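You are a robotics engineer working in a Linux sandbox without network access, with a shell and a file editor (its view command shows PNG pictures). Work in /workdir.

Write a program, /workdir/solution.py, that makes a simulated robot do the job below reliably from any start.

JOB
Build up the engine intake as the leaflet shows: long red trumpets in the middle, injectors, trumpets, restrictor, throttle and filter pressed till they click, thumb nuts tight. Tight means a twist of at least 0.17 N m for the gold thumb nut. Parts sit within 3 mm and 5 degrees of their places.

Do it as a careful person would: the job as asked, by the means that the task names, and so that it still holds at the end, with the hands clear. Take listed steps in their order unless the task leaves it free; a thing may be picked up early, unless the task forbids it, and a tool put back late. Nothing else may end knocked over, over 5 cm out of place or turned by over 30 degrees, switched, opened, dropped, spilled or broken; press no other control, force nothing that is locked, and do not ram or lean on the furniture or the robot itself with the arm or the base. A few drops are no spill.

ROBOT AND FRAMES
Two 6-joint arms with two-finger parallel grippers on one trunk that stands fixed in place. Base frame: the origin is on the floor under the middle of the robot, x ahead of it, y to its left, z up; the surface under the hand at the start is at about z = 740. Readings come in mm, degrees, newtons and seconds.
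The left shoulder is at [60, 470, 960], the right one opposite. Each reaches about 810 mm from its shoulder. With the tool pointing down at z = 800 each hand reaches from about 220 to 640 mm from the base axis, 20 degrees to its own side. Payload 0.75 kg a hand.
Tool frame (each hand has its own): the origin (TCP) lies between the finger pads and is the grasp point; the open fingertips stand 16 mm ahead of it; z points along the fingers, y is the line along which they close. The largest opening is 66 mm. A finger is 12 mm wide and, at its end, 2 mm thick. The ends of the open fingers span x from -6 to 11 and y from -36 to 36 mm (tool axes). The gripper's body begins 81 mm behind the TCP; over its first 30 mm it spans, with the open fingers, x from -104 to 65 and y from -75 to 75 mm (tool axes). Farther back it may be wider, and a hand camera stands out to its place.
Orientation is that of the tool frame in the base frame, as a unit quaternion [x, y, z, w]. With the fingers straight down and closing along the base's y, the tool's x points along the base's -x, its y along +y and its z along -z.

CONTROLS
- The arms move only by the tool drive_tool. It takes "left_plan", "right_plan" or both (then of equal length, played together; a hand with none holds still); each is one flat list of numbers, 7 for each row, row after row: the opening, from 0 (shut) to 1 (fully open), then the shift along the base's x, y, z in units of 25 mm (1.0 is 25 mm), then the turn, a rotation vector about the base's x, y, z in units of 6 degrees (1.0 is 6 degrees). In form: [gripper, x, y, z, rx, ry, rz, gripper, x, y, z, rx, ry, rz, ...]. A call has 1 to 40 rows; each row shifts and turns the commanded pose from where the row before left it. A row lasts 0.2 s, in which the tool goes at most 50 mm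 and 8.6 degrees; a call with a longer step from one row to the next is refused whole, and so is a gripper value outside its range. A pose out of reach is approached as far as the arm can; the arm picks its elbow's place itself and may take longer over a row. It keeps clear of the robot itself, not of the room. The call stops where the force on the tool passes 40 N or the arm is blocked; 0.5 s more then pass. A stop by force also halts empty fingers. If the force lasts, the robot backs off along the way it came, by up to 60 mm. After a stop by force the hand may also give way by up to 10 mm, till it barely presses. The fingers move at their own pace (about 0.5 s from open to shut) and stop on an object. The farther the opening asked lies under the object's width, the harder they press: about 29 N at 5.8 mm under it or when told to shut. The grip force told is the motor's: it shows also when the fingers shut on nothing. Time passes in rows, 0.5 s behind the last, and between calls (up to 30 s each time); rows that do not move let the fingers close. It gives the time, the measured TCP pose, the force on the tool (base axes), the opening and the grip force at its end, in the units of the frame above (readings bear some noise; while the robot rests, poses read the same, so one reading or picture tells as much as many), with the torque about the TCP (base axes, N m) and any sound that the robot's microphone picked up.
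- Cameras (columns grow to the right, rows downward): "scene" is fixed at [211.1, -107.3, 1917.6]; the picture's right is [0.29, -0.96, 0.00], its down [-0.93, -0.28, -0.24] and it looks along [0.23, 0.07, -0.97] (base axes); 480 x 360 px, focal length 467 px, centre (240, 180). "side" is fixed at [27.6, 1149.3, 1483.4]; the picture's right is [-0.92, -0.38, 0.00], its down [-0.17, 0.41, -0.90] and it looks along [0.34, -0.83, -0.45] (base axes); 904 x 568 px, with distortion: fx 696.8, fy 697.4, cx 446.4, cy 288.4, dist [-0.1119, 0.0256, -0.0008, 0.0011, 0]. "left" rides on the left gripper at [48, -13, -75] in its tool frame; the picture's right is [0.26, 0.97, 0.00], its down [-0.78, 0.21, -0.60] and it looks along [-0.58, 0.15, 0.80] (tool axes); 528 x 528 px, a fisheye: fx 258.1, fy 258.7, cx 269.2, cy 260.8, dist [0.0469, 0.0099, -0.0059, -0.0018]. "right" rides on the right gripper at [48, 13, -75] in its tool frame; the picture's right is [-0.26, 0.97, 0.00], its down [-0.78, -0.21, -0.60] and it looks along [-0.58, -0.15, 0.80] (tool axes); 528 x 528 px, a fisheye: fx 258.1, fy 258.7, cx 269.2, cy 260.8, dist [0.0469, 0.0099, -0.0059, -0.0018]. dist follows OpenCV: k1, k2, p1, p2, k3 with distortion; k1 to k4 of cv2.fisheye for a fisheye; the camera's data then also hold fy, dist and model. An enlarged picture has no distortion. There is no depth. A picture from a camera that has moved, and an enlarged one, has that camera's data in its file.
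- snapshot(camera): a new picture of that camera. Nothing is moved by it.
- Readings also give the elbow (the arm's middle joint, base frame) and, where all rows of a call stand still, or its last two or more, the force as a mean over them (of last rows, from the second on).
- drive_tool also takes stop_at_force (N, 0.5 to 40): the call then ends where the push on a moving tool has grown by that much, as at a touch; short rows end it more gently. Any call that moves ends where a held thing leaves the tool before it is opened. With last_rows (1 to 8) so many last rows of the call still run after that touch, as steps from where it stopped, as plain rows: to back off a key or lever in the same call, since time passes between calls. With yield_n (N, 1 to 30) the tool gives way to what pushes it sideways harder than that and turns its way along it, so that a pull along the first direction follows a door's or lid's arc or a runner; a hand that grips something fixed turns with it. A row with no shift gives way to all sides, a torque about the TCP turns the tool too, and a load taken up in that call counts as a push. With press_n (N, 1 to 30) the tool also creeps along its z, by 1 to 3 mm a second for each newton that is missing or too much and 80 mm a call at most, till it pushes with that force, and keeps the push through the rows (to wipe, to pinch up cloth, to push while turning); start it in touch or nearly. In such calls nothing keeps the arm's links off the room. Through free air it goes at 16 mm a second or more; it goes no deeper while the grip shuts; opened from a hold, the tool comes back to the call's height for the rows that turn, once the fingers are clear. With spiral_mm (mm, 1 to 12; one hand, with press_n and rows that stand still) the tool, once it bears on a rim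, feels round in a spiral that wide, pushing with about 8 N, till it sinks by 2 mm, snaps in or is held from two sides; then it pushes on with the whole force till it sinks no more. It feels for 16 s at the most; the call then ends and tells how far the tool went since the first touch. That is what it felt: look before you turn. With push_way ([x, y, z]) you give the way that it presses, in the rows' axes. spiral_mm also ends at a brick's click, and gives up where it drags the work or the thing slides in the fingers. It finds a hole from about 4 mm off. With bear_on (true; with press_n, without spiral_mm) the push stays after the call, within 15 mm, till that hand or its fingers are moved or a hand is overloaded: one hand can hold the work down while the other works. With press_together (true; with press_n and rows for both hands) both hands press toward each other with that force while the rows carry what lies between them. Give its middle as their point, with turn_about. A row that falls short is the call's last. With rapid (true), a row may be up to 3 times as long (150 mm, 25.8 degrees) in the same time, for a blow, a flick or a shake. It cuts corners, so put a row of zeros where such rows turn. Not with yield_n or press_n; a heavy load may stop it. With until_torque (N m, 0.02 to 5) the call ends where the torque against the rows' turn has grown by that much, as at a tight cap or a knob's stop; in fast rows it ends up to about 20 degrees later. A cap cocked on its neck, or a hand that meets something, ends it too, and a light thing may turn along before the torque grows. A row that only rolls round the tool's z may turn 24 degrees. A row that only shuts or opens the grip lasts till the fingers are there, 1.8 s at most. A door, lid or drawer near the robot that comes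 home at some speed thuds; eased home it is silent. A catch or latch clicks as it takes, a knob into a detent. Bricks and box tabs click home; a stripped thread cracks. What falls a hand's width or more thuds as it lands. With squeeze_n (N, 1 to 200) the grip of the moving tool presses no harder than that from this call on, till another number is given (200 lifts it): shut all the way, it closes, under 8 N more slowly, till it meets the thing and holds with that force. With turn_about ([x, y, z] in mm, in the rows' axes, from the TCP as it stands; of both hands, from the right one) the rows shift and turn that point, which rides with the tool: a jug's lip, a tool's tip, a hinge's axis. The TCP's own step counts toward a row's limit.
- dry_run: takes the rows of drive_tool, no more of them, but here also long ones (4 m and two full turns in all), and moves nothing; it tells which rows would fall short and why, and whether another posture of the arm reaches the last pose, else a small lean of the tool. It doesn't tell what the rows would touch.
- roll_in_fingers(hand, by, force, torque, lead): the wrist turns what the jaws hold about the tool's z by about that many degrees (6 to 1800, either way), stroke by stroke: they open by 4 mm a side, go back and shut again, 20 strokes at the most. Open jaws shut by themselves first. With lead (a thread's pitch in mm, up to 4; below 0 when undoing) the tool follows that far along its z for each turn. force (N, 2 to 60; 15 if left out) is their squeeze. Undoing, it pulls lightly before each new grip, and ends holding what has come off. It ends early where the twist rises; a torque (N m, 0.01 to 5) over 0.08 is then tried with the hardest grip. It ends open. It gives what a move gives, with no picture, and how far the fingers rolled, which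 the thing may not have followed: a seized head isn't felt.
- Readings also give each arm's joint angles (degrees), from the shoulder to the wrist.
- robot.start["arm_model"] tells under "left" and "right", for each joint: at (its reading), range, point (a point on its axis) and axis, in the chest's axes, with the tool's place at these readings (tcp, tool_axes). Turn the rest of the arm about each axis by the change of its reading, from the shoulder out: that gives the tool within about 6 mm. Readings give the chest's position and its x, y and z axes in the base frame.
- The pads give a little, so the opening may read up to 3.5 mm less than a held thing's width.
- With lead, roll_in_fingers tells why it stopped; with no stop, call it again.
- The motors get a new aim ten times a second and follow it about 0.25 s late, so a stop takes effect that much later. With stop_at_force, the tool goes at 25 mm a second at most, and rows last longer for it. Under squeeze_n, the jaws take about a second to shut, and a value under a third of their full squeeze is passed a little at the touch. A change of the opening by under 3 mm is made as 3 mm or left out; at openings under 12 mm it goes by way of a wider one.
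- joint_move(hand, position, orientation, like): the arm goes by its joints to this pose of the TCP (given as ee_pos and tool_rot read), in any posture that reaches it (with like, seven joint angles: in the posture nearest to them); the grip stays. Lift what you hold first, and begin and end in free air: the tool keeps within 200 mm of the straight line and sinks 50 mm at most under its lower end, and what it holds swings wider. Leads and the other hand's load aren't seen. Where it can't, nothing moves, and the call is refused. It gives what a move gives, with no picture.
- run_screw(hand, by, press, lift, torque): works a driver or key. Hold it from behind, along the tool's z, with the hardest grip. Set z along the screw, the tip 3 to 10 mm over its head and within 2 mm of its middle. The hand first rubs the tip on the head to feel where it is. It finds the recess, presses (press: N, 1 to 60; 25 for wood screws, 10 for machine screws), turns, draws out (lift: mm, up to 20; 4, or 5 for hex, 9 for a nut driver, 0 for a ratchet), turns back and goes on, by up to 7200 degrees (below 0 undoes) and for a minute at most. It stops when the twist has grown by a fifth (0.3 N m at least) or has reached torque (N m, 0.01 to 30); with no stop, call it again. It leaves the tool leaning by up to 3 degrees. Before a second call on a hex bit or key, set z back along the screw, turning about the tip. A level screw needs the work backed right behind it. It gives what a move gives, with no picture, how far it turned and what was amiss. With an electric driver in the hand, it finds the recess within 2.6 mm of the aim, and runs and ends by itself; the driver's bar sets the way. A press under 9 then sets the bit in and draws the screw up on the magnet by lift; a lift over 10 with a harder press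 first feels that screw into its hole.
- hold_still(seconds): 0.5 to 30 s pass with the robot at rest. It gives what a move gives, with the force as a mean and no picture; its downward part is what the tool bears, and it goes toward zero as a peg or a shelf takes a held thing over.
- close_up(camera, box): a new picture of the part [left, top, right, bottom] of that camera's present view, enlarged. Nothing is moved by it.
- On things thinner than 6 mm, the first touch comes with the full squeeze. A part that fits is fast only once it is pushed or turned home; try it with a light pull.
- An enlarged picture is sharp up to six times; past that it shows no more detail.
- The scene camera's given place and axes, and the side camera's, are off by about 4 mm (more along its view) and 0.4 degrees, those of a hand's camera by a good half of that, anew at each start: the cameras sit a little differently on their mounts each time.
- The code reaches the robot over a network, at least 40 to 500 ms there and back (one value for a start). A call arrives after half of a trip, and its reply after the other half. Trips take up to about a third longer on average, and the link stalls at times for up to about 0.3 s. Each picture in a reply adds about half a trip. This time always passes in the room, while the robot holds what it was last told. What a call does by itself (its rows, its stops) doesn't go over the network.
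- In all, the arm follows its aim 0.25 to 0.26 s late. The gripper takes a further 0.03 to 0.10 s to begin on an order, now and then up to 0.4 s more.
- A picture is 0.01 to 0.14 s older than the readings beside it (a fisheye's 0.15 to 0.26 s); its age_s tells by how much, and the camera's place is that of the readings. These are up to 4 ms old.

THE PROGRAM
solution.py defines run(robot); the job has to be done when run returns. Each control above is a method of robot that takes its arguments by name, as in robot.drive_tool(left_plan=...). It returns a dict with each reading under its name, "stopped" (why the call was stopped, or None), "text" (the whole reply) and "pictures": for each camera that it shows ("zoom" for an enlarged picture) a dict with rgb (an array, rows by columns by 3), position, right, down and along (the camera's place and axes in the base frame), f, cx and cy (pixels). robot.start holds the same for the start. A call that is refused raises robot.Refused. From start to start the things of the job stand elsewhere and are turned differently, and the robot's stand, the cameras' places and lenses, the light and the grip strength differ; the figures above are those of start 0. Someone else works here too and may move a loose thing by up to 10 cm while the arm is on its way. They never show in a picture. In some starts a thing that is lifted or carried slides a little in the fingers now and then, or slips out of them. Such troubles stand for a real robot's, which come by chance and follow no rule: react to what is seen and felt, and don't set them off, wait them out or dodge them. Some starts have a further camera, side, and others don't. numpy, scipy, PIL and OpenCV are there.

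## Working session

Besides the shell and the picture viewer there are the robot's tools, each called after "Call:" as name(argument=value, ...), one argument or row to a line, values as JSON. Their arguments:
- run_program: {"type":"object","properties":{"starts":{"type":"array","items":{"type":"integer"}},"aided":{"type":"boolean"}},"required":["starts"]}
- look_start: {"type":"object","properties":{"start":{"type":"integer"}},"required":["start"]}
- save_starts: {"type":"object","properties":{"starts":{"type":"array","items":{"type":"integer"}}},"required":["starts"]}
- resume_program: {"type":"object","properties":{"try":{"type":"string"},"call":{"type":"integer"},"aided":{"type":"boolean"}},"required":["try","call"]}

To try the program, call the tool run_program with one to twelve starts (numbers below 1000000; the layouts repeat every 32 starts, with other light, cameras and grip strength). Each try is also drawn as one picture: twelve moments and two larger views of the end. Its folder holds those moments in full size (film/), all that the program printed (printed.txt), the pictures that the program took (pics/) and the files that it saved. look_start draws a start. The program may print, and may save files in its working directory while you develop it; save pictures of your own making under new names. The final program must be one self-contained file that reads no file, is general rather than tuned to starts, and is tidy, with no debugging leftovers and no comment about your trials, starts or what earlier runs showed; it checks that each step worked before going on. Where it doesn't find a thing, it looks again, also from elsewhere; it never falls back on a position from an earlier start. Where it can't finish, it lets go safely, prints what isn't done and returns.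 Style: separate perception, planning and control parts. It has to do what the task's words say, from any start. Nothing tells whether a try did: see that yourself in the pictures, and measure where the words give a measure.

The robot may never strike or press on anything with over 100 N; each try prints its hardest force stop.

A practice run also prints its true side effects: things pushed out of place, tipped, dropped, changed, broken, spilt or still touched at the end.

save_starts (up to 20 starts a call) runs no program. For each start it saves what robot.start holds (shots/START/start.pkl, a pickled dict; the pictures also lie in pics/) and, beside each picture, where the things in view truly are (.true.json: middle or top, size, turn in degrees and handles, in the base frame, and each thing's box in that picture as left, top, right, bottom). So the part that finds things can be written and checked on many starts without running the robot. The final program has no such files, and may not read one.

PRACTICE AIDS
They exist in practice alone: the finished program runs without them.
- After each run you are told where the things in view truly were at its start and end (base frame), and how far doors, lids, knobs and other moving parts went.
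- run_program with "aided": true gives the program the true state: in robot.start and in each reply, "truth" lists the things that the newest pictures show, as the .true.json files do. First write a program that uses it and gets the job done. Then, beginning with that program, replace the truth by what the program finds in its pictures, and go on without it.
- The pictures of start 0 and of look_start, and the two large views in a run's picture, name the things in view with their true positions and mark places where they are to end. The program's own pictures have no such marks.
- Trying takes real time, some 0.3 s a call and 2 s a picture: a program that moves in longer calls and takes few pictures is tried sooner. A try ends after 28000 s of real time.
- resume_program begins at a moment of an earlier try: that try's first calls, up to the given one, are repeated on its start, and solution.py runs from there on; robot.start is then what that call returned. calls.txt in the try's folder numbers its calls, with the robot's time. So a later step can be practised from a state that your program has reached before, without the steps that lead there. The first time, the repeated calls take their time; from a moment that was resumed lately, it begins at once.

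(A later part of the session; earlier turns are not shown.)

```bash
cd /workdir && cat src/i_job.py
```

```text
# ======================================================================================
# The job
# ======================================================================================
# Where a hand looks at the jig from: x and y (toward its own side) from the jig, height, heading
# against the arm's own, and lean.
SIGHTING_STANCES = ((-130, 110, 215, 0, 15), (-170, 20, 200, 45, 30), (-60, 190, 190, -35, 35), (-150, 60, 185, 10, 38),
                    (-110, 150, 240, -40, 5), (-190, 90, 180, 50, 8), (-70, 60, 200, 0, 28))
# Where a hand looks over the table from: x, y (toward its own side) and heading (outward).
SEARCH_STANCES = ((400, 400, 10), (400, 170, -30), (230, 300, -15))
PUSHES = (8, 14, 20, 25, 29, 32)   # N
PRESS_LIMITS = (25, 25, 32, 32, 32, 32, 32)
# Where a load is aimed, one try after the other: ahead and to the left, as the hand faces. How far
# ahead the load is, is what the hand's camera tells least well.
AIMS = ((-0.5, 0.2), (-1.2, 0.2), (0.2, 0.2), (-2, 0.2), (-1, 1.1), (-1, -0.7), (1, 0.2), (0, 1.1), (0, -0.7), (-2, 1.1), (-2, -0.7))


class Job:
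    def __init__(self, robot):
        self.arms = [Arm(robot, name) for name in ("left", "right")]
        self.bench = Bench(robot)
        self.done = []

    # ---- moving about

    def travel(self, arm, goal, opening=None):
        balls = hand_balls(max(arm.opening, opening or 0), arm.mount[:3, 3])
        if arm.load:
            balls = np.vstack([balls, np.pad(apply(arm.in_tool, skin(arm.load.kind)), ((0, 0), (0, 1)))])
        for _ in range(3):
            corners, poses = plan_route(arm, goal, balls, self.bench.others(arm.load)), []
            for A, B in zip([arm.tool] + corners, corners):
                if length(twist_of(inv(A) @ B) / spread(3, 1)) > 1 or B is goal:
                    poses += sweep(arm, A, B, ROW_SHIFT, ROW_TURN) + [B]
            if arm.follow(poses[:-1], opening):
                return
            arm.rise(20)
        raise Mishap(f"the {arm.name} arm was stopped on its way")

    def park(self, *arms):
        for arm in arms:
            side = np.sign(arm.shoulder[1])
            parked = hand_pose(np.array([230, side * 680, 1080.0]), side * 45 * DEG, 10 * DEG)
            if length(arm.tool[:3, 3] - parked[:3, 3]) > 40:
                self.travel(arm, parked)

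    def make_room(self, arm):
        self.park(*[other for other in self.arms if other is not arm])

    def calibrate(self, arm):
        self.make_room(arm)
        side = np.sign(arm.shoulder[1])
        for x, y, z, heading, lean in SIGHTING_STANCES:
            point = apply(self.bench.jig.T, (x, side * y, z))
            T = hand_pose(point, natural_heading(arm, point) + side * heading * DEG, lean * DEG)
            self.travel(arm, from_polar(arm, polar(arm, T)), FULL_OPENING)
            self.bench.sight_jig(arm, *((8, 3) if len(arm.calibration.sightings) < 2 else (4, 1.5)))
        if len(arm.calibration.sightings) < 4:
            raise Mishap(f"the {arm.name} hand doesn't see the jig")

    # ---- taking and setting down

    def pick(self, move):
        """Takes a thing up, unless a close look shows that the plan for it no longer holds; tells whether it did."""
        arm, thing, grip = move.arm, move.thing, move.grip
        self.make_room(arm)
        self.travel(arm, shifted(move.pick, PICK_LIFT * UP), grip.opening)
        self.bench.check_loose(arm, thing)
        seen = thing.T if thing.kind.period else spun(thing.T, -yaw_of(inv(move.origin) @ thing.T))
        if apart(move.origin, seen, 8, 10) > 1:
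            return False
        move.pick, move.origin = seen @ inv(move.origin) @ move.pick, seen
        arm.tried.append(move.pick)
        arm.slide(shifted(move.pick, 4 * UP), 15)
        arm.settle(move.pick, 1.0, 1.2)
        arm.set_jaws(0, grip.squeeze)
        if not arm.holds(grip):
            arm.set_jaws(grip.opening)
            self.bench.forget(thing)
            raise Mishap(f"the fingers missed the {thing.kind.name}")
        arm.load, arm.grip, arm.in_tool, thing.move = thing, grip, lined_up(inv(arm.tool) @ thing.T), move
        arm.rise(PICK_LIFT + 5)
        self.bench.check_load(arm)
        return True

    def carrying_pose(self, arm, goal, planned):
        """The tool's pose that puts the load at a goal, as near to a planned pose as the load's symmetry allows."""
        period, turn = arm.load.kind.period, yaw_of(inv(goal) @ planned @ arm.in_tool)
        return spun(goal, np.round(turn / period) * period if period else turn) @ inv(arm.in_tool)

    def lower(self, arm, goal, gap):
        """Lets the load down to a gap above its goal, giving way sideways; tells whether it got there."""
        R, foot = arm.tool[:3, :3], arm.in_tool[:3, 3]
        while True:
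            before = arm.offset(goal)
            point = apply(arm.tool, foot) - np.r_[np.clip(before[:2], -0.7, 0.7), min(before[2] - gap + 3, 20)]
            arm.creep(pose(R, point - R @ foot), foot)
            if not gap + 2 < arm.offset(goal)[2] < before[2] - 2.5:
                return arm.offset(goal)[2] <= gap + 2

    def release(self, arm):
        arm.load = None
        arm.push(0)
        arm.set_jaws(arm.grip.opening)
        arm.rise(PICK_LIFT)

    def aim(self, arm, goal, aside, planned, depth):
        """Brings the load to just above a goal that takes it `depth` deep, and dips it in; tells whether it went in."""
        goal = shifted(goal, rot_z(heading_of(planned)) @ (*aside, 0))
        start = arm.above(shifted(self.carrying_pose(arm, goal, planned), depth * UP), 5.5)
        arm.slide(start, 5)
        arm.settle(start, 0.6, 2.5, arm.in_tool[:3, 3], (0.45 if arm.load.kind.high[1] > 100 else 1.3) * DEG)
        arm.dip(arm.offset(goal)[2] - depth + 5, touching=True)
        if depth and arm.offset(goal)[2] > depth - 3:
            arm.push(4)
        return not depth or arm.offset(goal)[2] < depth - 3

    def put_down(self, arm, goal, planned):
        """Sets the load on the table, or an injector into the rack."""
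        thing = arm.load
        depth = RACK.height - RACK_FLOOR_Z if thing.kind is INJECTOR and standing(goal) else 0
        self.travel(arm, shifted(self.carrying_pose(arm, goal, planned), (depth + 16) * UP))
        for aside in AIMS:
            self.bench.find_load(arm)
            if self.aim(arm, goal, aside, planned, depth):
                break
            arm.push(0)
            arm.rise(14)
        self.lower(arm, goal, -6)
        thing.T, thing.astray = shifted(goal, arm.offset(goal) * (1, 1, 0)), not standing(goal)
        self.release(arm)

    # ---- fitting parts

    def hover(self, move, seat):
        """Holds the load above its seat and looks at both; returns where the seat is seen to be."""
        arm, goal = move.arm, self.bench.jig.T @ seat.T
        high = shifted(self.carrying_pose(arm, goal, move.place), (seat.depth + 16) * UP)
        if length(arm.offset(goal)[:2]) > 10:
            self.travel(arm, high)
        else:
            arm.slide(high, 8)
        self.bench.check_load(arm)
        self.bench.sight_jig(arm, 2, 0.7)
        goal = self.bench.find_seat(arm, seat)
        T = self.carrying_pose(arm, goal, move.place)
        if abs(lean_of(T) - lean_of(move.place)) > 4 * DEG and not has_room(arm, T, self.bench.others(arm.load)):
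            raise Mishap(f"the {arm.load.kind.name} lies askew in the fingers")
        return goal

    def bed_down(self, arm, goal, seat):
        """Lets a load that has entered its seat down into it; tells whether it rests there."""
        self.lower(arm, goal, seat.rest)
        arm.push(5)
        self.bench.check_load(arm)
        off = inv(goal) @ arm.load.T
        return off[2, 3] < seat.rest + 3 and length(off[:2, 3]) < 3.5 and tilt_of(off) < 4 * DEG

    def press(self, arm, part, most):
        """Pushes down ever harder till the part clicks, the hand slides or `most` (N) is reached."""
        touch, start = arm.q, arm.tool[2, 3]
        for force in PUSHES:
            if arm.heard("snap") or force > most or arm.tool[2, 3] < start - 7:
                break
            arm.push(force, touch)
        part.clicked = arm.heard("snap")

    def insert(self, move, seat):
        arm, part = move.arm, move.thing
        for aside in AIMS:
            goal = self.hover(move, seat)
            arm.sounds, part.seat = [], seat
            entered = self.aim(arm, goal, aside, move.place, seat.depth)
            if entered and self.bed_down(arm, goal, seat) or arm.heard("snap"):
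                break
            arm.push(0)
            arm.rise(seat.depth + 10 - arm.offset(goal)[2])
            part.seat = None
        else:
            arm.tried.append(move.place)
            raise Mishap(f"the {part.kind.name} doesn't go in")
        self.press(arm, part, arm.grip.push)
        part.T = shifted(goal, (0 if part.clicked else seat.rest) * UP)
        self.release(arm)

    def press_home(self, part, most):
        """Presses from above on a part that rests in its seat, with up to `most` (N)."""
        press = PRESSES[part.kind]
        arm, T = plan_press(self.arms, part, self.bench.others(part))
        arm.tried.append(T)
        self.make_room(arm)
        self.travel(arm, shifted(T, 35 * UP), press.opening)
        self.bench.check_seated(arm, part)
        point = apply(part.T, (0, 0, press.height))
        start = arm.above(shifted(T, point - apply(T, TIP)), 5.5)
        arm.slide(shifted(start, 2 * UP), 8)
        arm.settle(start, 0.6, 2.0, TIP)
        arm.sounds = []
        arm.set_jaws(press.width)
        arm.dip(apply(arm.tool, TIP)[2] - point[2] + 3, touching=True)
        self.press(arm, part, most)
        arm.push(0)
        arm.set_jaws(press.opening)
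        arm.rise(PICK_LIFT)
        self.bench.check_seated(arm, part)

    def stroke(self, arm, nut, lean, first, last):
        """Turns a nut by one stroke. Tells whether the fingers were felt to slide round it: its rim then forces
        them apart, or they work their way off it, which ends the stroke."""
        grip, point = GRIPS[NUT], apply(nut.T, (0, 0, 10.5))
        T = hand_pose(point, first, lean)
        if arm.tool[2, 3] > T[2, 3] + 8:
            arm.slide(shifted(T, 3 * UP), 8)
        arm.settle(T, 1.5, 1.2)
        arm.set_jaws(0)
        start, openings, worked_off = apply(arm.tool, PINCH), [arm.opening], False
        for heading in np.linspace(first, last, max(3, int(np.ceil((first - last) / (33 * DEG)))) + 1)[1:]:
            if arm.holds(grip) and not worked_off:
                arm.swing(point - 0.3 * UP, lean, heading, down=3, touching=True)
                openings.append(arm.opening)
                worked_off = length((apply(arm.tool, PINCH) - start)[:2]) > 5
        arm.push(0)
        arm.set_jaws(grip.opening)
        arm.swing(point + 3 * UP, lean, first)
        return worked_off or np.max(openings - np.minimum.accumulate(openings)) > 0.45

    def screw_down(self, nut):
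        """Turns a nut till it is down and its flutes show that it withstands the hardest grip, which slides
        round it only at about twice the twist that is asked for. The higher it seems to stand, the more
        strokes it has to withstand."""
        arm, lean, first, last = plan_strokes(self.arms, nut.T, self.bench.others(nut))
        self.make_room(arm)
        self.travel(arm, hand_pose(apply(nut.T, (0, 0, 35)), first, lean), GRIPS[NUT].opening)
        self.bench.check_seated(arm, nut)
        withstood = 0
        for _ in range(int(12 * 2 * np.pi / (first - last))):
            before, slid = yaw_of(nut.T), self.stroke(arm, nut, lean, first, last)
            rise, turn = self.bench.check_seated(arm, nut), abs(wrap(yaw_of(nut.T) - before, FLUTE))
            withstood = 0 if turn > 5 * DEG else withstood + (slid and turn < 3.5 * DEG)
            if withstood >= max(3, 2 * rise) and rise < 3.5:
                arm.rise(PICK_LIFT)
                return
        raise Mishap("a nut didn't get tight")

    # ---- the steps

    def planner(self):
        return Planner(self.arms, self.bench.things, self.bench.table)

    def bring(self, seat, candidates=None):
        """Takes a part to its seat, by way of the table if no hand can do that in one go; returns it. A part
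        that has come to rest on something else is taken first."""
        loose = self.bench.loose(seat.kind)
        candidates = candidates or [thing for thing in loose if apply(thing.T, skin(thing.kind))[:, 2].min() > TABLE_Z + 11] or loose
        if not candidates:
            raise Mishap(f"no {seat.kind.name} was found")
        for _ in range(7):
            move = self.planner().next_move(candidates, self.bench.jig.T @ seat.T, seat.depth + 12)
            if move.arm is None:
                break
            if not self.pick(move):
                continue
            if move.final:
                self.insert(move, seat)
                return move.thing
            self.put_down(move.arm, move.goal, move.place)
        raise Mishap(f"no hand can bring the {seat.kind.name} to its place")

    def look_at(self, part):
        """Makes sure that a part that was set on the jig is there."""
        arm, above = part.move.arm, shifted(part.move.place, PICK_LIFT * UP)
        if length(arm.tool[:3, 3] - above[:3, 3]) > 25:
            self.make_room(arm)
            self.travel(arm, above, GRIPS[part.kind].opening)
        self.bench.check_seated(arm, part)

    def askew(self, part):
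        """How far a part that has a front is turned from its place."""
        return abs(wrap(yaw_of(part.T) - yaw_of(self.bench.jig.T))) if part.kind.period == 2 * np.pi else 0.0

    def straighten(self, part):
        """Sets a part down anew if it is askew and hasn't clicked yet; the click locks its turn."""
        for allowed in (2 * DEG, 2 * DEG, 3 * DEG):
            if not part.clicked and self.askew(part) > allowed:
                seat, part.seat = part.seat, None
                self.look_at(self.bring(seat, [part]))

    def install(self, seat):
        """Sets a part in its seat and presses or screws it home."""
        part = self.bench.occupant(seat) or self.bring(seat)
        self.look_at(part)
        if part.kind is NUT:
            self.screw_down(part)
        for most in PRESS_LIMITS if part.kind in PRESSES else ():
            self.straighten(part)
            if not part.clicked:
                self.press_home(part, most)
        if part.kind in PRESSES and not part.clicked:
            raise Mishap(f"the {part.kind.name} didn't click")
        if self.askew(part) > 5 * DEG:
            print(f"Not right: the {part.kind.name} has clicked home {self.askew(part) / DEG:.0f} degrees askew.")

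    def empty_hands(self):
        """Puts away what the hands still hold, and takes them out of the way."""
        for arm in self.arms:
            thing = arm.load
            if thing and thing.seat is None and arm.holds(arm.grip):
                self.put_down(arm, *self.planner().put_away(arm))
            elif thing:
                if thing.seat:
                    thing.T, thing.astray = shifted(self.bench.jig.T @ thing.seat.T, thing.seat.rest * UP), True
                else:
                    self.bench.forget(thing)
                self.release(arm)
        self.park(*self.arms)

    def look_round(self, thoroughly):
        """Looks over the table; for what the scene camera doesn't show, if need be also with the hands' cameras."""
        self.empty_hands()
        self.bench.survey()
        for arm, (x, y, heading) in itertools.product(self.arms, SEARCH_STANCES):
            if thoroughly and any(self.bench.missing(kind) for kind in LOOSE_KINDS):
                side = np.sign(arm.shoulder[1])
                self.make_room(arm)
                self.travel(arm, hand_pose(np.array([x, side * y, 1010.0]), side * heading * DEG, -10 * DEG), FULL_OPENING)
                self.bench.survey_from(arm)

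    def persist(self, step, *arguments):
        """Does a step; after a mishap it looks round and tries again."""
        for attempt in range(7):
            try:
                if attempt:
                    self.look_round(thoroughly=attempt > 1)
                return step(*arguments)
            except Mishap as mishap:
                reason = str(mishap)
        raise Trouble(reason)

    def in_order(self, seats):
        """The seats of a step, those first that lie farthest from the parts, so that no part is carried past its like."""
        middle = np.mean([thing.T[1, 3] for thing in self.bench.loose(seats[0].kind)] or [0])
        return sorted(seats, key=lambda seat: -abs((self.bench.jig.T @ seat.T)[1, 3] - middle))

    def find_jig(self):
        if self.bench.jig is None:
            raise Mishap("the jig wasn't found")

    def prepare(self):
        self.persist(self.find_jig)
        for arm in self.arms:
            self.persist(self.calibrate, arm)

    def do_step(self, name, seats):
        for seat in self.in_order(seats):
            for arm in self.arms:
                arm.tried = []
            self.persist(self.install, seat)
        self.done.append(name)


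def run(robot):
    job = Job(robot)
    try:
        job.prepare()
        for name, seats in LEAFLET_STEPS:
            job.do_step(name, seats)
    except (Trouble, robot.Refused) as trouble:
        print(f"Stopped, as {trouble}. Not done:", ", ".join(name for name, _ in LEAFLET_STEPS if name not in job.done))
    try:
        job.empty_hands()
    except (Mishap, robot.Refused) as trouble:
        print(f"The hands are not clear, as {trouble}.")
```

```bash
cd /workdir && cat src/a_head.py src/b_solids.py src/c_things.py src/cc_robot.py
```

```text
"""Builds up the engine intake on its jig with two soft arms.

The file has five parts: geometry, the shapes of the things, perception, planning and
control; the job itself comes last. Lengths are in mm and angles in radians unless a name
says otherwise. A pose is a 4 x 4 matrix.
"""
import itertools

import cv2
import numpy as np
from scipy.spatial import ConvexHull
from scipy.spatial.transform import Rotation


class Mishap(Exception):
    """Something that went wrong and may come right with a new look and a new try."""


class Trouble(Exception):
    """Something that keeps the job from going on."""


# ======================================================================================
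# Geometry
# ======================================================================================
DEG = np.pi / 180
UP = np.array([0.0, 0.0, 1.0])


def rot_x(a):
    c, s = np.cos(a), np.sin(a)
    return np.array([[1, 0, 0], [0, c, -s], [0, s, c]])


def rot_y(a):
    c, s = np.cos(a), np.sin(a)
    return np.array([[c, 0, s], [0, 1, 0], [-s, 0, c]])


def rot_z(a):
    c, s = np.cos(a), np.sin(a)
    return np.array([[c, -s, 0], [s, c, 0], [0, 0, 1]])


def rot_of(vector):
    return cv2.Rodrigues(np.asarray(vector, float))[0]


def rotvec(R):
    return Rotation.from_matrix(R).as_rotvec()


def pose(R=np.eye(3), p=(0, 0, 0)):
    T = np.eye(4)
    T[:3, :3], T[:3, 3] = R, p
    return T


def upright(x, y, z, yaw=0.0):
    return pose(rot_z(yaw), (x, y, z))


def spun(T, angle):
    """A pose turned about its own z axis."""
    return T @ pose(rot_z(angle))


def inv(T):
    return pose(T[:3, :3].T, -T[:3, :3].T @ T[:3, 3])


def apply(T, points):
    return np.asarray(points, float) @ T[:3, :3].T + T[:3, 3]


def shifted(T, by):
    return T + pose(p=by) - np.eye(4)


def nudge(twist):
    """The pose of a small shift (first three numbers) and turn (last three)."""
    return pose(rot_of(twist[3:]), twist[:3])


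def twist_of(T):
    return np.r_[T[:3, 3], rotvec(T[:3, :3])]


def yaw_of(T):
    return np.arctan2(T[1, 0] - T[0, 1], T[0, 0] + T[1, 1])


def tilt_of(T):
    return np.arccos(np.clip(T[2, 2], -1, 1))


def standing(T):
    """Whether the z axis of a pose points more or less up."""
    return T[2, 2] > 0.7


def wrap(angle, period=2 * np.pi):
    return (angle + period / 2) % period - period / 2


def length(v):
    return np.linalg.norm(v, axis=-1)


def spread(shift, turn_deg):
    """Six standard deviations from those of a shift (mm) and of a turn (degrees)."""
    return np.r_[np.broadcast_to(shift, 3), np.broadcast_to(turn_deg, 3) * DEG]


def apart(A, B, shift, turn_deg):
    """How far two poses are apart, in units of a shift (mm) and a turn (degrees)."""
    return length(twist_of(inv(A) @ B) / spread(shift, turn_deg))


def between(A, B, step, turn_step=7.5 * DEG):
    """Evenly spaced poses on the straight way from A to B, without A."""
    shift, turn = B[:3, 3] - A[:3, 3], rotvec(B[:3, :3] @ A[:3, :3].T)
    count = int(max(length(shift) / step, length(turn) / turn_step)) + 1
    return [pose(rot_of(turn * t) @ A[:3, :3], A[:3, 3] + shift * t) for t in np.arange(1, count + 1) / count]


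# ======================================================================================
# Shapes
# ======================================================================================
def line_samples(a, b, step):
    a, b = np.asarray(a, float), np.asarray(b, float)
    n = max(1, int(length(b - a) / step))
    t = (np.arange(n) + 0.5) / n
    return a + t[:, None] * (b - a), np.tile((b - a) / length(b - a), (n, 1))


def ring_samples(x, y, z, radius, step):
    n = max(12, int(2 * np.pi * radius / step))
    a = np.arange(n) * 2 * np.pi / n
    return (np.c_[x + radius * np.cos(a), y + radius * np.sin(a), np.full(n, z)],
            np.c_[-np.sin(a), np.cos(a), np.zeros(n)])


class Round:
    """A turned solid. Its outer wall and its bore are lists of (radius, height) going up;
    rings are its circular edges that show well."""

    def __init__(self, wall, bore=None, rings=(), at=(0, 0), outline=True):
        self.wall = np.array(wall, float)
        self.bore = None if bore is None else np.array(bore, float)
        self.rings, self.at, self.outline = rings, np.array(at, float), outline
        reach = self.wall[:, 0].max()
        self.low = np.r_[self.at - reach, self.wall[0, 1]]
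        self.high = np.r_[self.at + reach, self.wall[-1, 1]]

    def distance(self, P):
        """Roughly how far points lie outside the solid (negative inside)."""
        r, z = length(P[..., :2] - self.at), P[..., 2]
        side = r - np.interp(z, self.wall[:, 1], self.wall[:, 0])
        if self.bore is not None:
            side = np.maximum(side, np.interp(z, self.bore[:, 1], self.bore[:, 0]) - r)
        return box_distance(side, np.maximum(self.low[2] - z, z - self.high[2]))

    def edges(self, eye, step):
        found = [ring_samples(*self.at, z, r, step) for r, z in self.rings]
        away = eye[:2] - self.at
        for (r0, z0), (r1, z1) in zip(self.wall, self.wall[1:]) if self.outline else ():
            if z1 - z0 < 2:
                continue
            graze = (r0 + (r1 - r0) * (eye[2] - z0) / (z1 - z0)) / max(length(away), 1e-6)
            for sign in (-1, 1) if abs(graze) < 0.95 else ():
                a = np.arctan2(away[1], away[0]) + sign * np.arccos(graze)
                out = np.array([np.cos(a), np.sin(a)])
                found.append(line_samples([*(self.at + r0 * out), z0], [*(self.at + r1 * out), z1], step))
        return found


class Knurl(Round):
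    """A round solid with a hole and a fluted rim; the flutes show only in a fine picture."""

    def __init__(self, radius, depth, flutes, hole, z0, z1):
        super().__init__(cylinder(radius, z0, z1), cylinder(hole, z0, z1), [(hole, z1)], outline=False)
        self.radius, self.depth, self.flutes = radius, depth, flutes

    def distance(self, P):
        return super().distance(P) + self.depth * (length(P[..., :2]) > self.radius / 2)

    def edges(self, eye, step):
        depth, count = (self.depth, 7 * self.flutes) if step < 1.4 else (0.0, int(2 * np.pi * self.radius / step))
        a = np.linspace(0, 2 * np.pi, count, endpoint=False)
        rim = lambda a: (self.radius + depth * np.cos(self.flutes * a))[:, None] * np.c_[np.cos(a), np.sin(a)]
        along = np.c_[rim(a + 1e-3) - rim(a), np.zeros(len(a))]
        return super().edges(eye, step) + [(np.c_[rim(a), np.full(len(a), z)], along / length(along)[:, None])
                                           for z in self.wall[:, 1]]


class Slab:
    """A prism over a convex outline (counter-clockwise), with round holes (x, y, radius).
    levels are the heights at which the outline shows as an edge."""

    def __init__(self, outline, z0, z1, holes=(), levels=None, sparse=1.0):
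        self.outline, self.holes, self.sparse = np.array(outline, float), holes, sparse
        self.levels = (z1,) if levels is None else levels
        along = np.roll(self.outline, -1, 0) - self.outline
        self.normals = np.c_[along[:, 1], -along[:, 0]] / length(along)[:, None]
        self.offsets = (self.normals * self.outline).sum(1)
        self.low, self.high = np.r_[self.outline.min(0), z0], np.r_[self.outline.max(0), z1]

    def distance(self, P):
        side = (P[..., :2] @ self.normals.T - self.offsets).max(-1)
        for x, y, r in self.holes:
            side = np.maximum(side, r - length(P[..., :2] - (x, y)))
        return box_distance(side, np.maximum(self.low[2] - P[..., 2], P[..., 2] - self.high[2]))

    def edges(self, eye, step):
        found = [ring_samples(x, y, self.high[2], r, step) for x, y, r in self.holes]
        for z in self.levels:
            for a, b in zip(self.outline, np.roll(self.outline, -1, 0)):
                found.append(line_samples([*a, z], [*b, z], step * self.sparse))
        return found


class Hull:
    """The convex hull of corners; lines are the pairs of corners that show as edges."""

    def __init__(self, corners, lines=(), sparse=1.0):
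        self.corners, self.lines, self.sparse = np.array(corners, float), lines, sparse
        self.planes = np.unique(ConvexHull(self.corners).equations.round(6), axis=0)
        self.low, self.high = self.corners.min(0), self.corners.max(0)

    def distance(self, P):
        return (P @ self.planes[:, :3].T + self.planes[:, 3]).max(-1)

    def edges(self, eye, step):
        return [line_samples(self.corners[a], self.corners[b], step * self.sparse) for a, b in self.lines]


class Laid:
    """A solid at a pose of its own within a thing; the pose may also squash it."""

    def __init__(self, solid, T):
        self.solid, self.T, self.back = solid, T, np.linalg.inv(T)
        corners = apply(T, box_corners(solid))
        self.low, self.high = corners.min(0), corners.max(0)

    def distance(self, P):
        return self.solid.distance(apply(self.back, P))

    def edges(self, eye, step):
        return [(apply(self.T, points), tangents @ self.T[:3, :3].T)
                for points, tangents in self.solid.edges(apply(self.back, eye), step)]


def box_corners(solid):
    return list(itertools.product(*zip(solid.low, solid.high)))


def box_distance(a, b):
    return np.hypot(np.maximum(a, 0), np.maximum(b, 0)) + np.minimum(np.maximum(a, b), 0)


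def rectangle(x0, x1, y0, y1):
    return [(x0, y0), (x1, y0), (x1, y1), (x0, y1)]


def clipped(half_x, half_y, cut_x, cut_y):
    """A rectangle about the origin with its corners cut off."""
    half = [(half_x, cut_y - half_y), (half_x, half_y - cut_y), (half_x - cut_x, half_y), (cut_x - half_x, half_y)]
    return half + [(-x, -y) for x, y in half]


def cylinder(radius, z0, z1):
    return [(radius, z0), (radius, z1)]


class Body:
    """Solids at a pose."""

    def __init__(self, solids, T):
        self.solids, self.T = solids, T

    def distance(self, points, within):
        """How far points lie outside the body; `within` for all that lie farther."""
        P = apply(inv(self.T), points)
        least = np.full(P.shape[:-1], float(within))
        for solid in self.solids:
            near = ((P > solid.low - within) & (P < solid.high + within)).all(-1)
            if near.any():
                least[near] = np.minimum(least[near], solid.distance(P[near]))
        return least

    def corners(self):
        """For each solid, points whose convex hull covers it."""
        return [apply(self.T, s.corners if isinstance(s, Hull) else box_corners(s)) for s in self.solids]




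class Kind:
    """What is known about a sort of thing. Its frame lies in the middle of its foot, turned as it
    is on the finished intake. period is the turn after which it looks the same (0 if round);
    face is the height of the edges that show best from above; paint, if it has a colour, is the
    range of its hue (degrees) and its least saturation. A soft kind is squashed by the fingers."""

    def __init__(self, name, solids, count, face, paint=None, period=0.0, soft=False):
        self.name, self.solids, self.count = name, solids, count
        self.face, self.paint, self.period, self.soft = face, paint, period, soft
        self.low = np.min([s.low for s in solids], 0)
        self.high = np.max([s.high for s in solids], 0)
        self.height = self.high[2]
        self.middle = np.array([0, 0, self.height / 2])
        self.flipped = pose(rot_y(np.pi), 2 * self.middle)
        self.lying = self.on_its_side() if isinstance(solids[0], Round) else None

    def on_its_side(self):
        """The pose in which it lies over the origin with its top toward +x."""
        radii, heights = (self.solids[0].wall - (0, self.middle[2])).T
        level, slope = min(((radii * np.cos(a) - heights * np.sin(a)).max(), a) for a in np.arange(-15, 15, 0.5) * DEG)
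        R = rot_y(np.pi / 2 - slope)
        return pose(R, level * UP - R @ self.middle)


def board(half_width, run, rise):
    corners = [(x, y, z) for x, z in ((0, 2), (run, rise), (run, 0)) for y in (-half_width, half_width)]
    return Hull(corners, [(0, 1), (0, 2), (1, 3), (2, 3)], sparse=2)


def trumpet(height):
    wall = [(18.3, 0), (18.3, 7.5), (21, 7.5), (21, 10.5), (19, 12.5), (19, height - 14), (21.5, height - 6),
            (26, height - 2), (26, height)]
    bore = [(16, 0), (16, height - 14), (19.5, height - 4), (23.5, height)]
    return [Round(wall, bore, [(26, height - 0.5), (21, 7.5)])]


TABLE_Z = 740.0
CYLINDERS_Y = (-105, -35, 35, 105)
STUDS_Y = (-70, 70)
FRONT_X = -78.0
PLATE_Z, BOSS_Z, DECK_Z, FRONT_TIP_Z, REAR_TIP_Z = 13.9, 25.9, 55.9, 90.3, 130.3
FLUTE = 20 * DEG
RACK_SLOTS_Y, RACK_FLOOR_Z = (-82.5, -27.5, 27.5, 82.5), 6.5
THROTTLE_SHAFT = pose(rot_x(np.pi / 2), (0, 0, 19.4))

JIG = Kind("jig", [
    Slab(rectangle(-114, 50, -150, 150), 0, 7.4, levels=(), sparse=2),
    Slab(rectangle(-112.8, -99.2, -30, 30), 7, 8.2),
    Slab(rectangle(-94, 26, -128, 128), 7.4, PLATE_Z, sparse=2),
    Slab(clipped(44, 148, 5.3, 17.8), 47, DECK_Z, holes=[(0, y, 19) for y in CYLINDERS_Y], sparse=2),
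    *[Round(cylinder(23, PLATE_Z, 47), cylinder(19, PLATE_Z, 47), at=(0, y), outline=False) for y in CYLINDERS_Y],
    *[Round([(11, PLATE_Z), (11, BOSS_Z - 1), (10, BOSS_Z)], [(5.3, PLATE_Z), (5.3, BOSS_Z - 0.8), (6, BOSS_Z)],
            [(11, PLATE_Z), (5.3, BOSS_Z - 0.8)], at=(FRONT_X, y)) for y in CYLINDERS_Y],
    *[Round(cylinder(2.85, PLATE_Z, FRONT_TIP_Z), at=(FRONT_X, y)) for y in STUDS_Y],
    *[Round(cylinder(2.85, DECK_Z, REAR_TIP_Z), at=(0, y)) for y in STUDS_Y],
], 1, DECK_Z, period=2 * np.pi)
LEAFLET = Kind("leaflet", [board(210, 149, 259)], 1, 2, period=2 * np.pi)
RACK = Kind("rack", [Slab(rectangle(-20, 20, -105, 105), 0, 17, sparse=1.5)], 1, 17, (20, 50, 0.3), np.pi)
INJECTOR = Kind("injector", [
    Round([(4.2, 0), (4.9, 0.9), (4.9, 11), (7.7, 11), (7.7, 23), (8, 23), (8, 40), (5.6, 44.5), (4.9, 44.5), (4.9, 51.3), (3.4, 52.8)],
          rings=[(4.9, 0.9), (7.7, 11), (8, 23), (4.9, 51.3), (3.4, 52.8)]),
    Slab(rectangle(-15.4, -6, -6, 6), 29.4, 38, levels=(29.4,)),
    Laid(Slab(rectangle(30.3, 36.7, -4.3, 4.3), 0, 15.4), pose(rot_y(-np.pi / 2))),
], 4, 52.8, (105, 160, 0.42), 2 * np.pi)
PILLAR = Kind("pillar", [
    Round(cylinder(9, 0, 46), [(4.2, 0), (3.25, 1), (3.25, 45), (4.2, 46)], [(9, 45.3), (3.25, 45), (4.2, 46), (9, 0.7), (4.2, 0), (3.25, 1)]),
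], 2, 45.3)
RAIL = Kind("fuel rail", [
    Slab(rectangle(-11, 11, -122, 122), 0, 18, holes=[(0, y, 3.5) for y in STUDS_Y], levels=(0, 18)),
    Slab(rectangle(-7, 7, -138, 138), 2, 16, levels=()),
], 1, 18, (250, 300, 0.35), np.pi)
NUT = Kind("thumb nut", [
    Knurl(11.1, 0.45, 18, 3.3, 3, 13),
    Round(cylinder(7, 0, 3), rings=[(7, 0), (3.3, 0)], outline=False),
], 4, 13, (34, 64, 0.5))
SHORT = Kind("short trumpet", trumpet(36), 2, 36, (195, 240, 0.45))
LONG = Kind("long trumpet", trumpet(50), 2, 50, (-16, 12, 0.6))
COVER = Kind("plenum cover", [
    Slab(clipped(41, 145, 5.2, 17.4), 0, 62, holes=[(0, y, 3.7) for y in STUDS_Y], sparse=2),
    Round([(23.1, 62), (23.1, 75), (21.9, 76)], [(18.2, 62), (18.2, 75), (19.2, 76)], [(23.1, 75), (21.9, 76), (18.2, 75), (23.1, 63)]),
], 1, 62, period=np.pi)
RESTRICTOR = Kind("restrictor", [
    Round([(17.9, 0), (17.9, 9), (21.8, 9), (21.8, 13.8), (18.2, 15.5), (13.1, 35), (13.1, 41), (21.9, 47), (21.9, 59)],
          [(14, 0), (10, 40), (18, 50), (18, 58), (19.4, 59)], [(21.9, 59), (19.4, 59), (21.9, 47), (21.8, 9.5)]),
], 1, 59, (12, 34, 0.7))
THROTTLE = Kind("throttle", [
    Round([(17.9, 0), (17.9, 9), (22.9, 9), (22.9, 28.5), (22, 29.4), (17.9, 29.4), (17.9, 38.3), (17.2, 39)],
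          cylinder(14.9, 0, 39), [(17.9, 38.3), (14.9, 38.4), (22.9, 28.5), (22.9, 9.8)]),
    Laid(Round(cylinder(8, 23, 27.1), rings=[(8, 23), (8, 27.1)]), THROTTLE_SHAFT),
    Laid(Round(cylinder(2.4, -25, 23), rings=[(2.4, -25)]), THROTTLE_SHAFT),
], 1, 39, period=2 * np.pi)
FILTER = Kind("air filter", [
    Round([(28.5, 0), (28.5, 12.1), (27.6, 12.1), (23.1, 51.3), (24.5, 51.3), (24.5, 60.4), (12, 62.3)],
          rings=[(28.5, 0.5), (28.5, 12.1), (24.5, 51.3), (24.5, 60.4)]),
], 1, 60.4, soft=True)
STAND = Kind("room that the arms leave round their stand", [Slab(rectangle(-300, 182, -700, 700), 0, 105)], 1, 105)


class Thing(Body):
    """A thing in the room. One that is astray may have fallen and hasn't been seen from close by since.
    Once it is set on the jig it has a seat, and `move` is the transfer that brought it there."""

    def __init__(self, kind, T, astray=False):
        super().__init__(kind.solids, T)
        self.kind, self.astray = kind, astray
        self.seat, self.move, self.clicked = None, None, False

    @property
    def middle(self):
        return apply(self.T, self.kind.middle)


def free_slots(things):
    """The poses for injectors in the slots of the rack that are empty."""
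    slots = [rack.T @ pose(p=(0, y, RACK_FLOOR_Z)) for rack in things if rack.kind is RACK for y in RACK_SLOTS_Y]
    injectors = [thing for thing in things if thing.kind is INJECTOR]
    return [slot for slot in slots if all(length(thing.middle - apply(slot, INJECTOR.middle)) > 20 for thing in injectors)]


class Seat:
    """Where a part belongs on the jig. It first meets what takes it `depth` above that, and comes to
    `rest` above it till it is pressed or screwed home. host is the kind that takes it, if not the jig."""

    def __init__(self, kind, x, y, z, depth, rest=0.0, host=None):
        self.kind, self.T, self.depth, self.rest, self.host = kind, pose(p=(x, y, z)), depth, rest, host


LEAFLET_STEPS = (
    ("injectors", [Seat(INJECTOR, FRONT_X, y, 15.5, 10.5, 1.5) for y in CYLINDERS_Y]),
    ("rail pillars", [Seat(PILLAR, FRONT_X, y, PLATE_Z, FRONT_TIP_Z - PLATE_Z) for y in STUDS_Y]),
    ("fuel rail", [Seat(RAIL, FRONT_X, 0, 60, FRONT_TIP_Z - 60)]),
    ("nuts on the rail", [Seat(NUT, FRONT_X, y, 78, FRONT_TIP_Z - 78, 6.3) for y in STUDS_Y]),
    ("trumpets", [Seat(LONG if abs(y) < 70 else SHORT, 0, y, 48, 8, 1.5) for y in CYLINDERS_Y]),
    ("plenum cover", [Seat(COVER, 0, 0, DECK_Z, REAR_TIP_Z - DECK_Z)]),
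    ("nuts on the cover", [Seat(NUT, 0, y, 118, REAR_TIP_Z - 118, 6.3) for y in STUDS_Y]),
    ("restrictor", [Seat(RESTRICTOR, 0, 0, 123, 9, 1.5, COVER)]),
    ("throttle", [Seat(THROTTLE, 0, 0, 173, 9, 1.5, RESTRICTOR)]),
    ("air filter", [Seat(FILTER, 0, 0, 202.8, 9, 1.2, THROTTLE)]),
)




# ======================================================================================
# The robot's build
# ======================================================================================
UPPER_ARM, ELBOW_OFFSET, FOREARM, WRIST_TO_TCP = 305.94, 11.31 * DEG, 300.0, 199.7
FULL_OPENING = 66.0
PINCH = np.array([2.0, 0.0, 10.0])   # the point between the fingertips that holds a thing
TIP = np.array([7.5, 0.0, 15.5])     # the point between the fingertips that presses on a thing


def tool_pose(q):
    """The tool's pose, seen from the shoulder, at the six joint angles."""
    waist = rot_z(q[0])
    forearm = waist @ rot_y(q[1] + q[2])
    R = forearm @ rot_z(q[3]) @ rot_y(q[4]) @ rot_z(q[5])
    return pose(R, (waist @ rot_y(q[1] + ELBOW_OFFSET))[:, 2] * UPPER_ARM + forearm[:, 2] * FOREARM + R[:, 2] * WRIST_TO_TCP)


def joint_angles(T):
    """The joint angles for a tool pose, or a row of them, seen from the shoulder; the arm is straight if that is too far."""
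    x, y, z = (T[..., :3, 3] - T[..., :3, 2] * WRIST_TO_TCP).T
    bend = np.arccos(np.clip((x * x + y * y + z * z - UPPER_ARM ** 2 - FOREARM ** 2) / (2 * UPPER_ARM * FOREARM), -1, 1))
    waist = np.arctan2(y, x)
    pitch = np.arctan2(np.hypot(x, y), z) - np.arctan2(FOREARM * np.sin(bend), UPPER_ARM + FOREARM * np.cos(bend))
    M = Rotation.from_euler("ZY", np.stack([waist, pitch + bend], -1)).inv().as_matrix() @ T[..., :3, :3]
    return np.stack([waist, pitch - ELBOW_OFFSET, bend + ELBOW_OFFSET, np.arctan2(M[..., 1, 2], M[..., 0, 2]),
                     np.arccos(np.clip(M[..., 2, 2], -1, 1)), np.arctan2(M[..., 2, 1], -M[..., 2, 0])], -1)


def hand_turn(heading, roll, lean):
    """The orientation of a tool whose fingers lean from straight down toward a heading, and whose jaws
    are rolled out of level; for arrays of angles, an array of orientations."""
    angles = np.stack(np.broadcast_arrays(heading, roll, np.pi - lean), -1)
    return Rotation.from_euler("ZXY", angles.reshape(-1, 3)).as_matrix().reshape(*angles.shape, 3)


def hand_pose(point, heading, lean):
    """The pose of a tool with level jaws that pinches at a point."""
    R = hand_turn(heading, 0, lean)
    return pose(R, point - R @ PINCH)


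def heading_of(T):
    return np.arctan2(-T[..., 0, 1], T[..., 1, 1])


def roll_of(T):
    return np.arcsin(np.clip(T[..., 2, 1], -1, 1))


def lean_of(T):
    return np.arctan2(-T[..., 2, 0], -T[..., 2, 2])


def lined_up(in_tool):
    """The pose of a thing in the tool frame once the jaws have squared its axis to themselves."""
    hinge = np.cross((0, 1, 0), in_tool[:3, 2])
    R = rot_of(hinge / length(hinge) * np.arcsin(in_tool[1, 2]))
    return pose(R, PINCH - R @ PINCH) @ in_tool


def finger_section(back):
    """A finger's extent in x, and in y from its pad, `back` mm behind its tip."""
    return (np.interp(back, (0, 68, 88), (-3.5, -29, -21)), np.interp(back, (0, 68, 88), (7.5, 27, 21)),
            0.1 * back, min(2 + 0.5 * back, 28))


def fingers(T, opening):
    """The two fingers of a tool at T as a body."""
    corners = np.array([(x, y + opening / 2, 16.0 - back) for back in (0, 52, 68, 88)
                        for x in finger_section(back)[:2] for y in finger_section(back)[2:]])
    return Body([Hull(corners), Hull(corners * (1, -1, 1))], T)


def hand_balls(opening, camera):
    """Balls (x, y, z, radius) in the tool frame that cover the hand."""
    balls = []
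    for back in (1, 3, 5.5, 8.5, 12, 16, 21, 27, 34, 42, 52, 64, 78):
        x0, x1, y0, y1 = finger_section(back)
        r = (y1 - y0) / 2
        for x in np.linspace(x0 + 0.8 * r, x1 - 0.8 * r, 5):
            balls += [(x, side * (opening / 2 + y0 + r), 16 - back, r) for side in (-1, 1)]
    balls += [(x, y, -87, 16) for x in (-8, 8) for y in np.linspace(-64, 64, 11)]
    balls += [(x, 0, z, 30) for x, z in ((-12, -115), (-5, -145), (0, -175), (0, -205))]
    balls += [(x, y, z, 17) for x, z in ((-50, -122), (-72, -120), (-95, -110), (-98, -122)) for y in (-9, 9)]
    return np.array(balls + [(*(camera + (4.6, 0, -6.4)), 14), (32, camera[1], -85, 8)])
```

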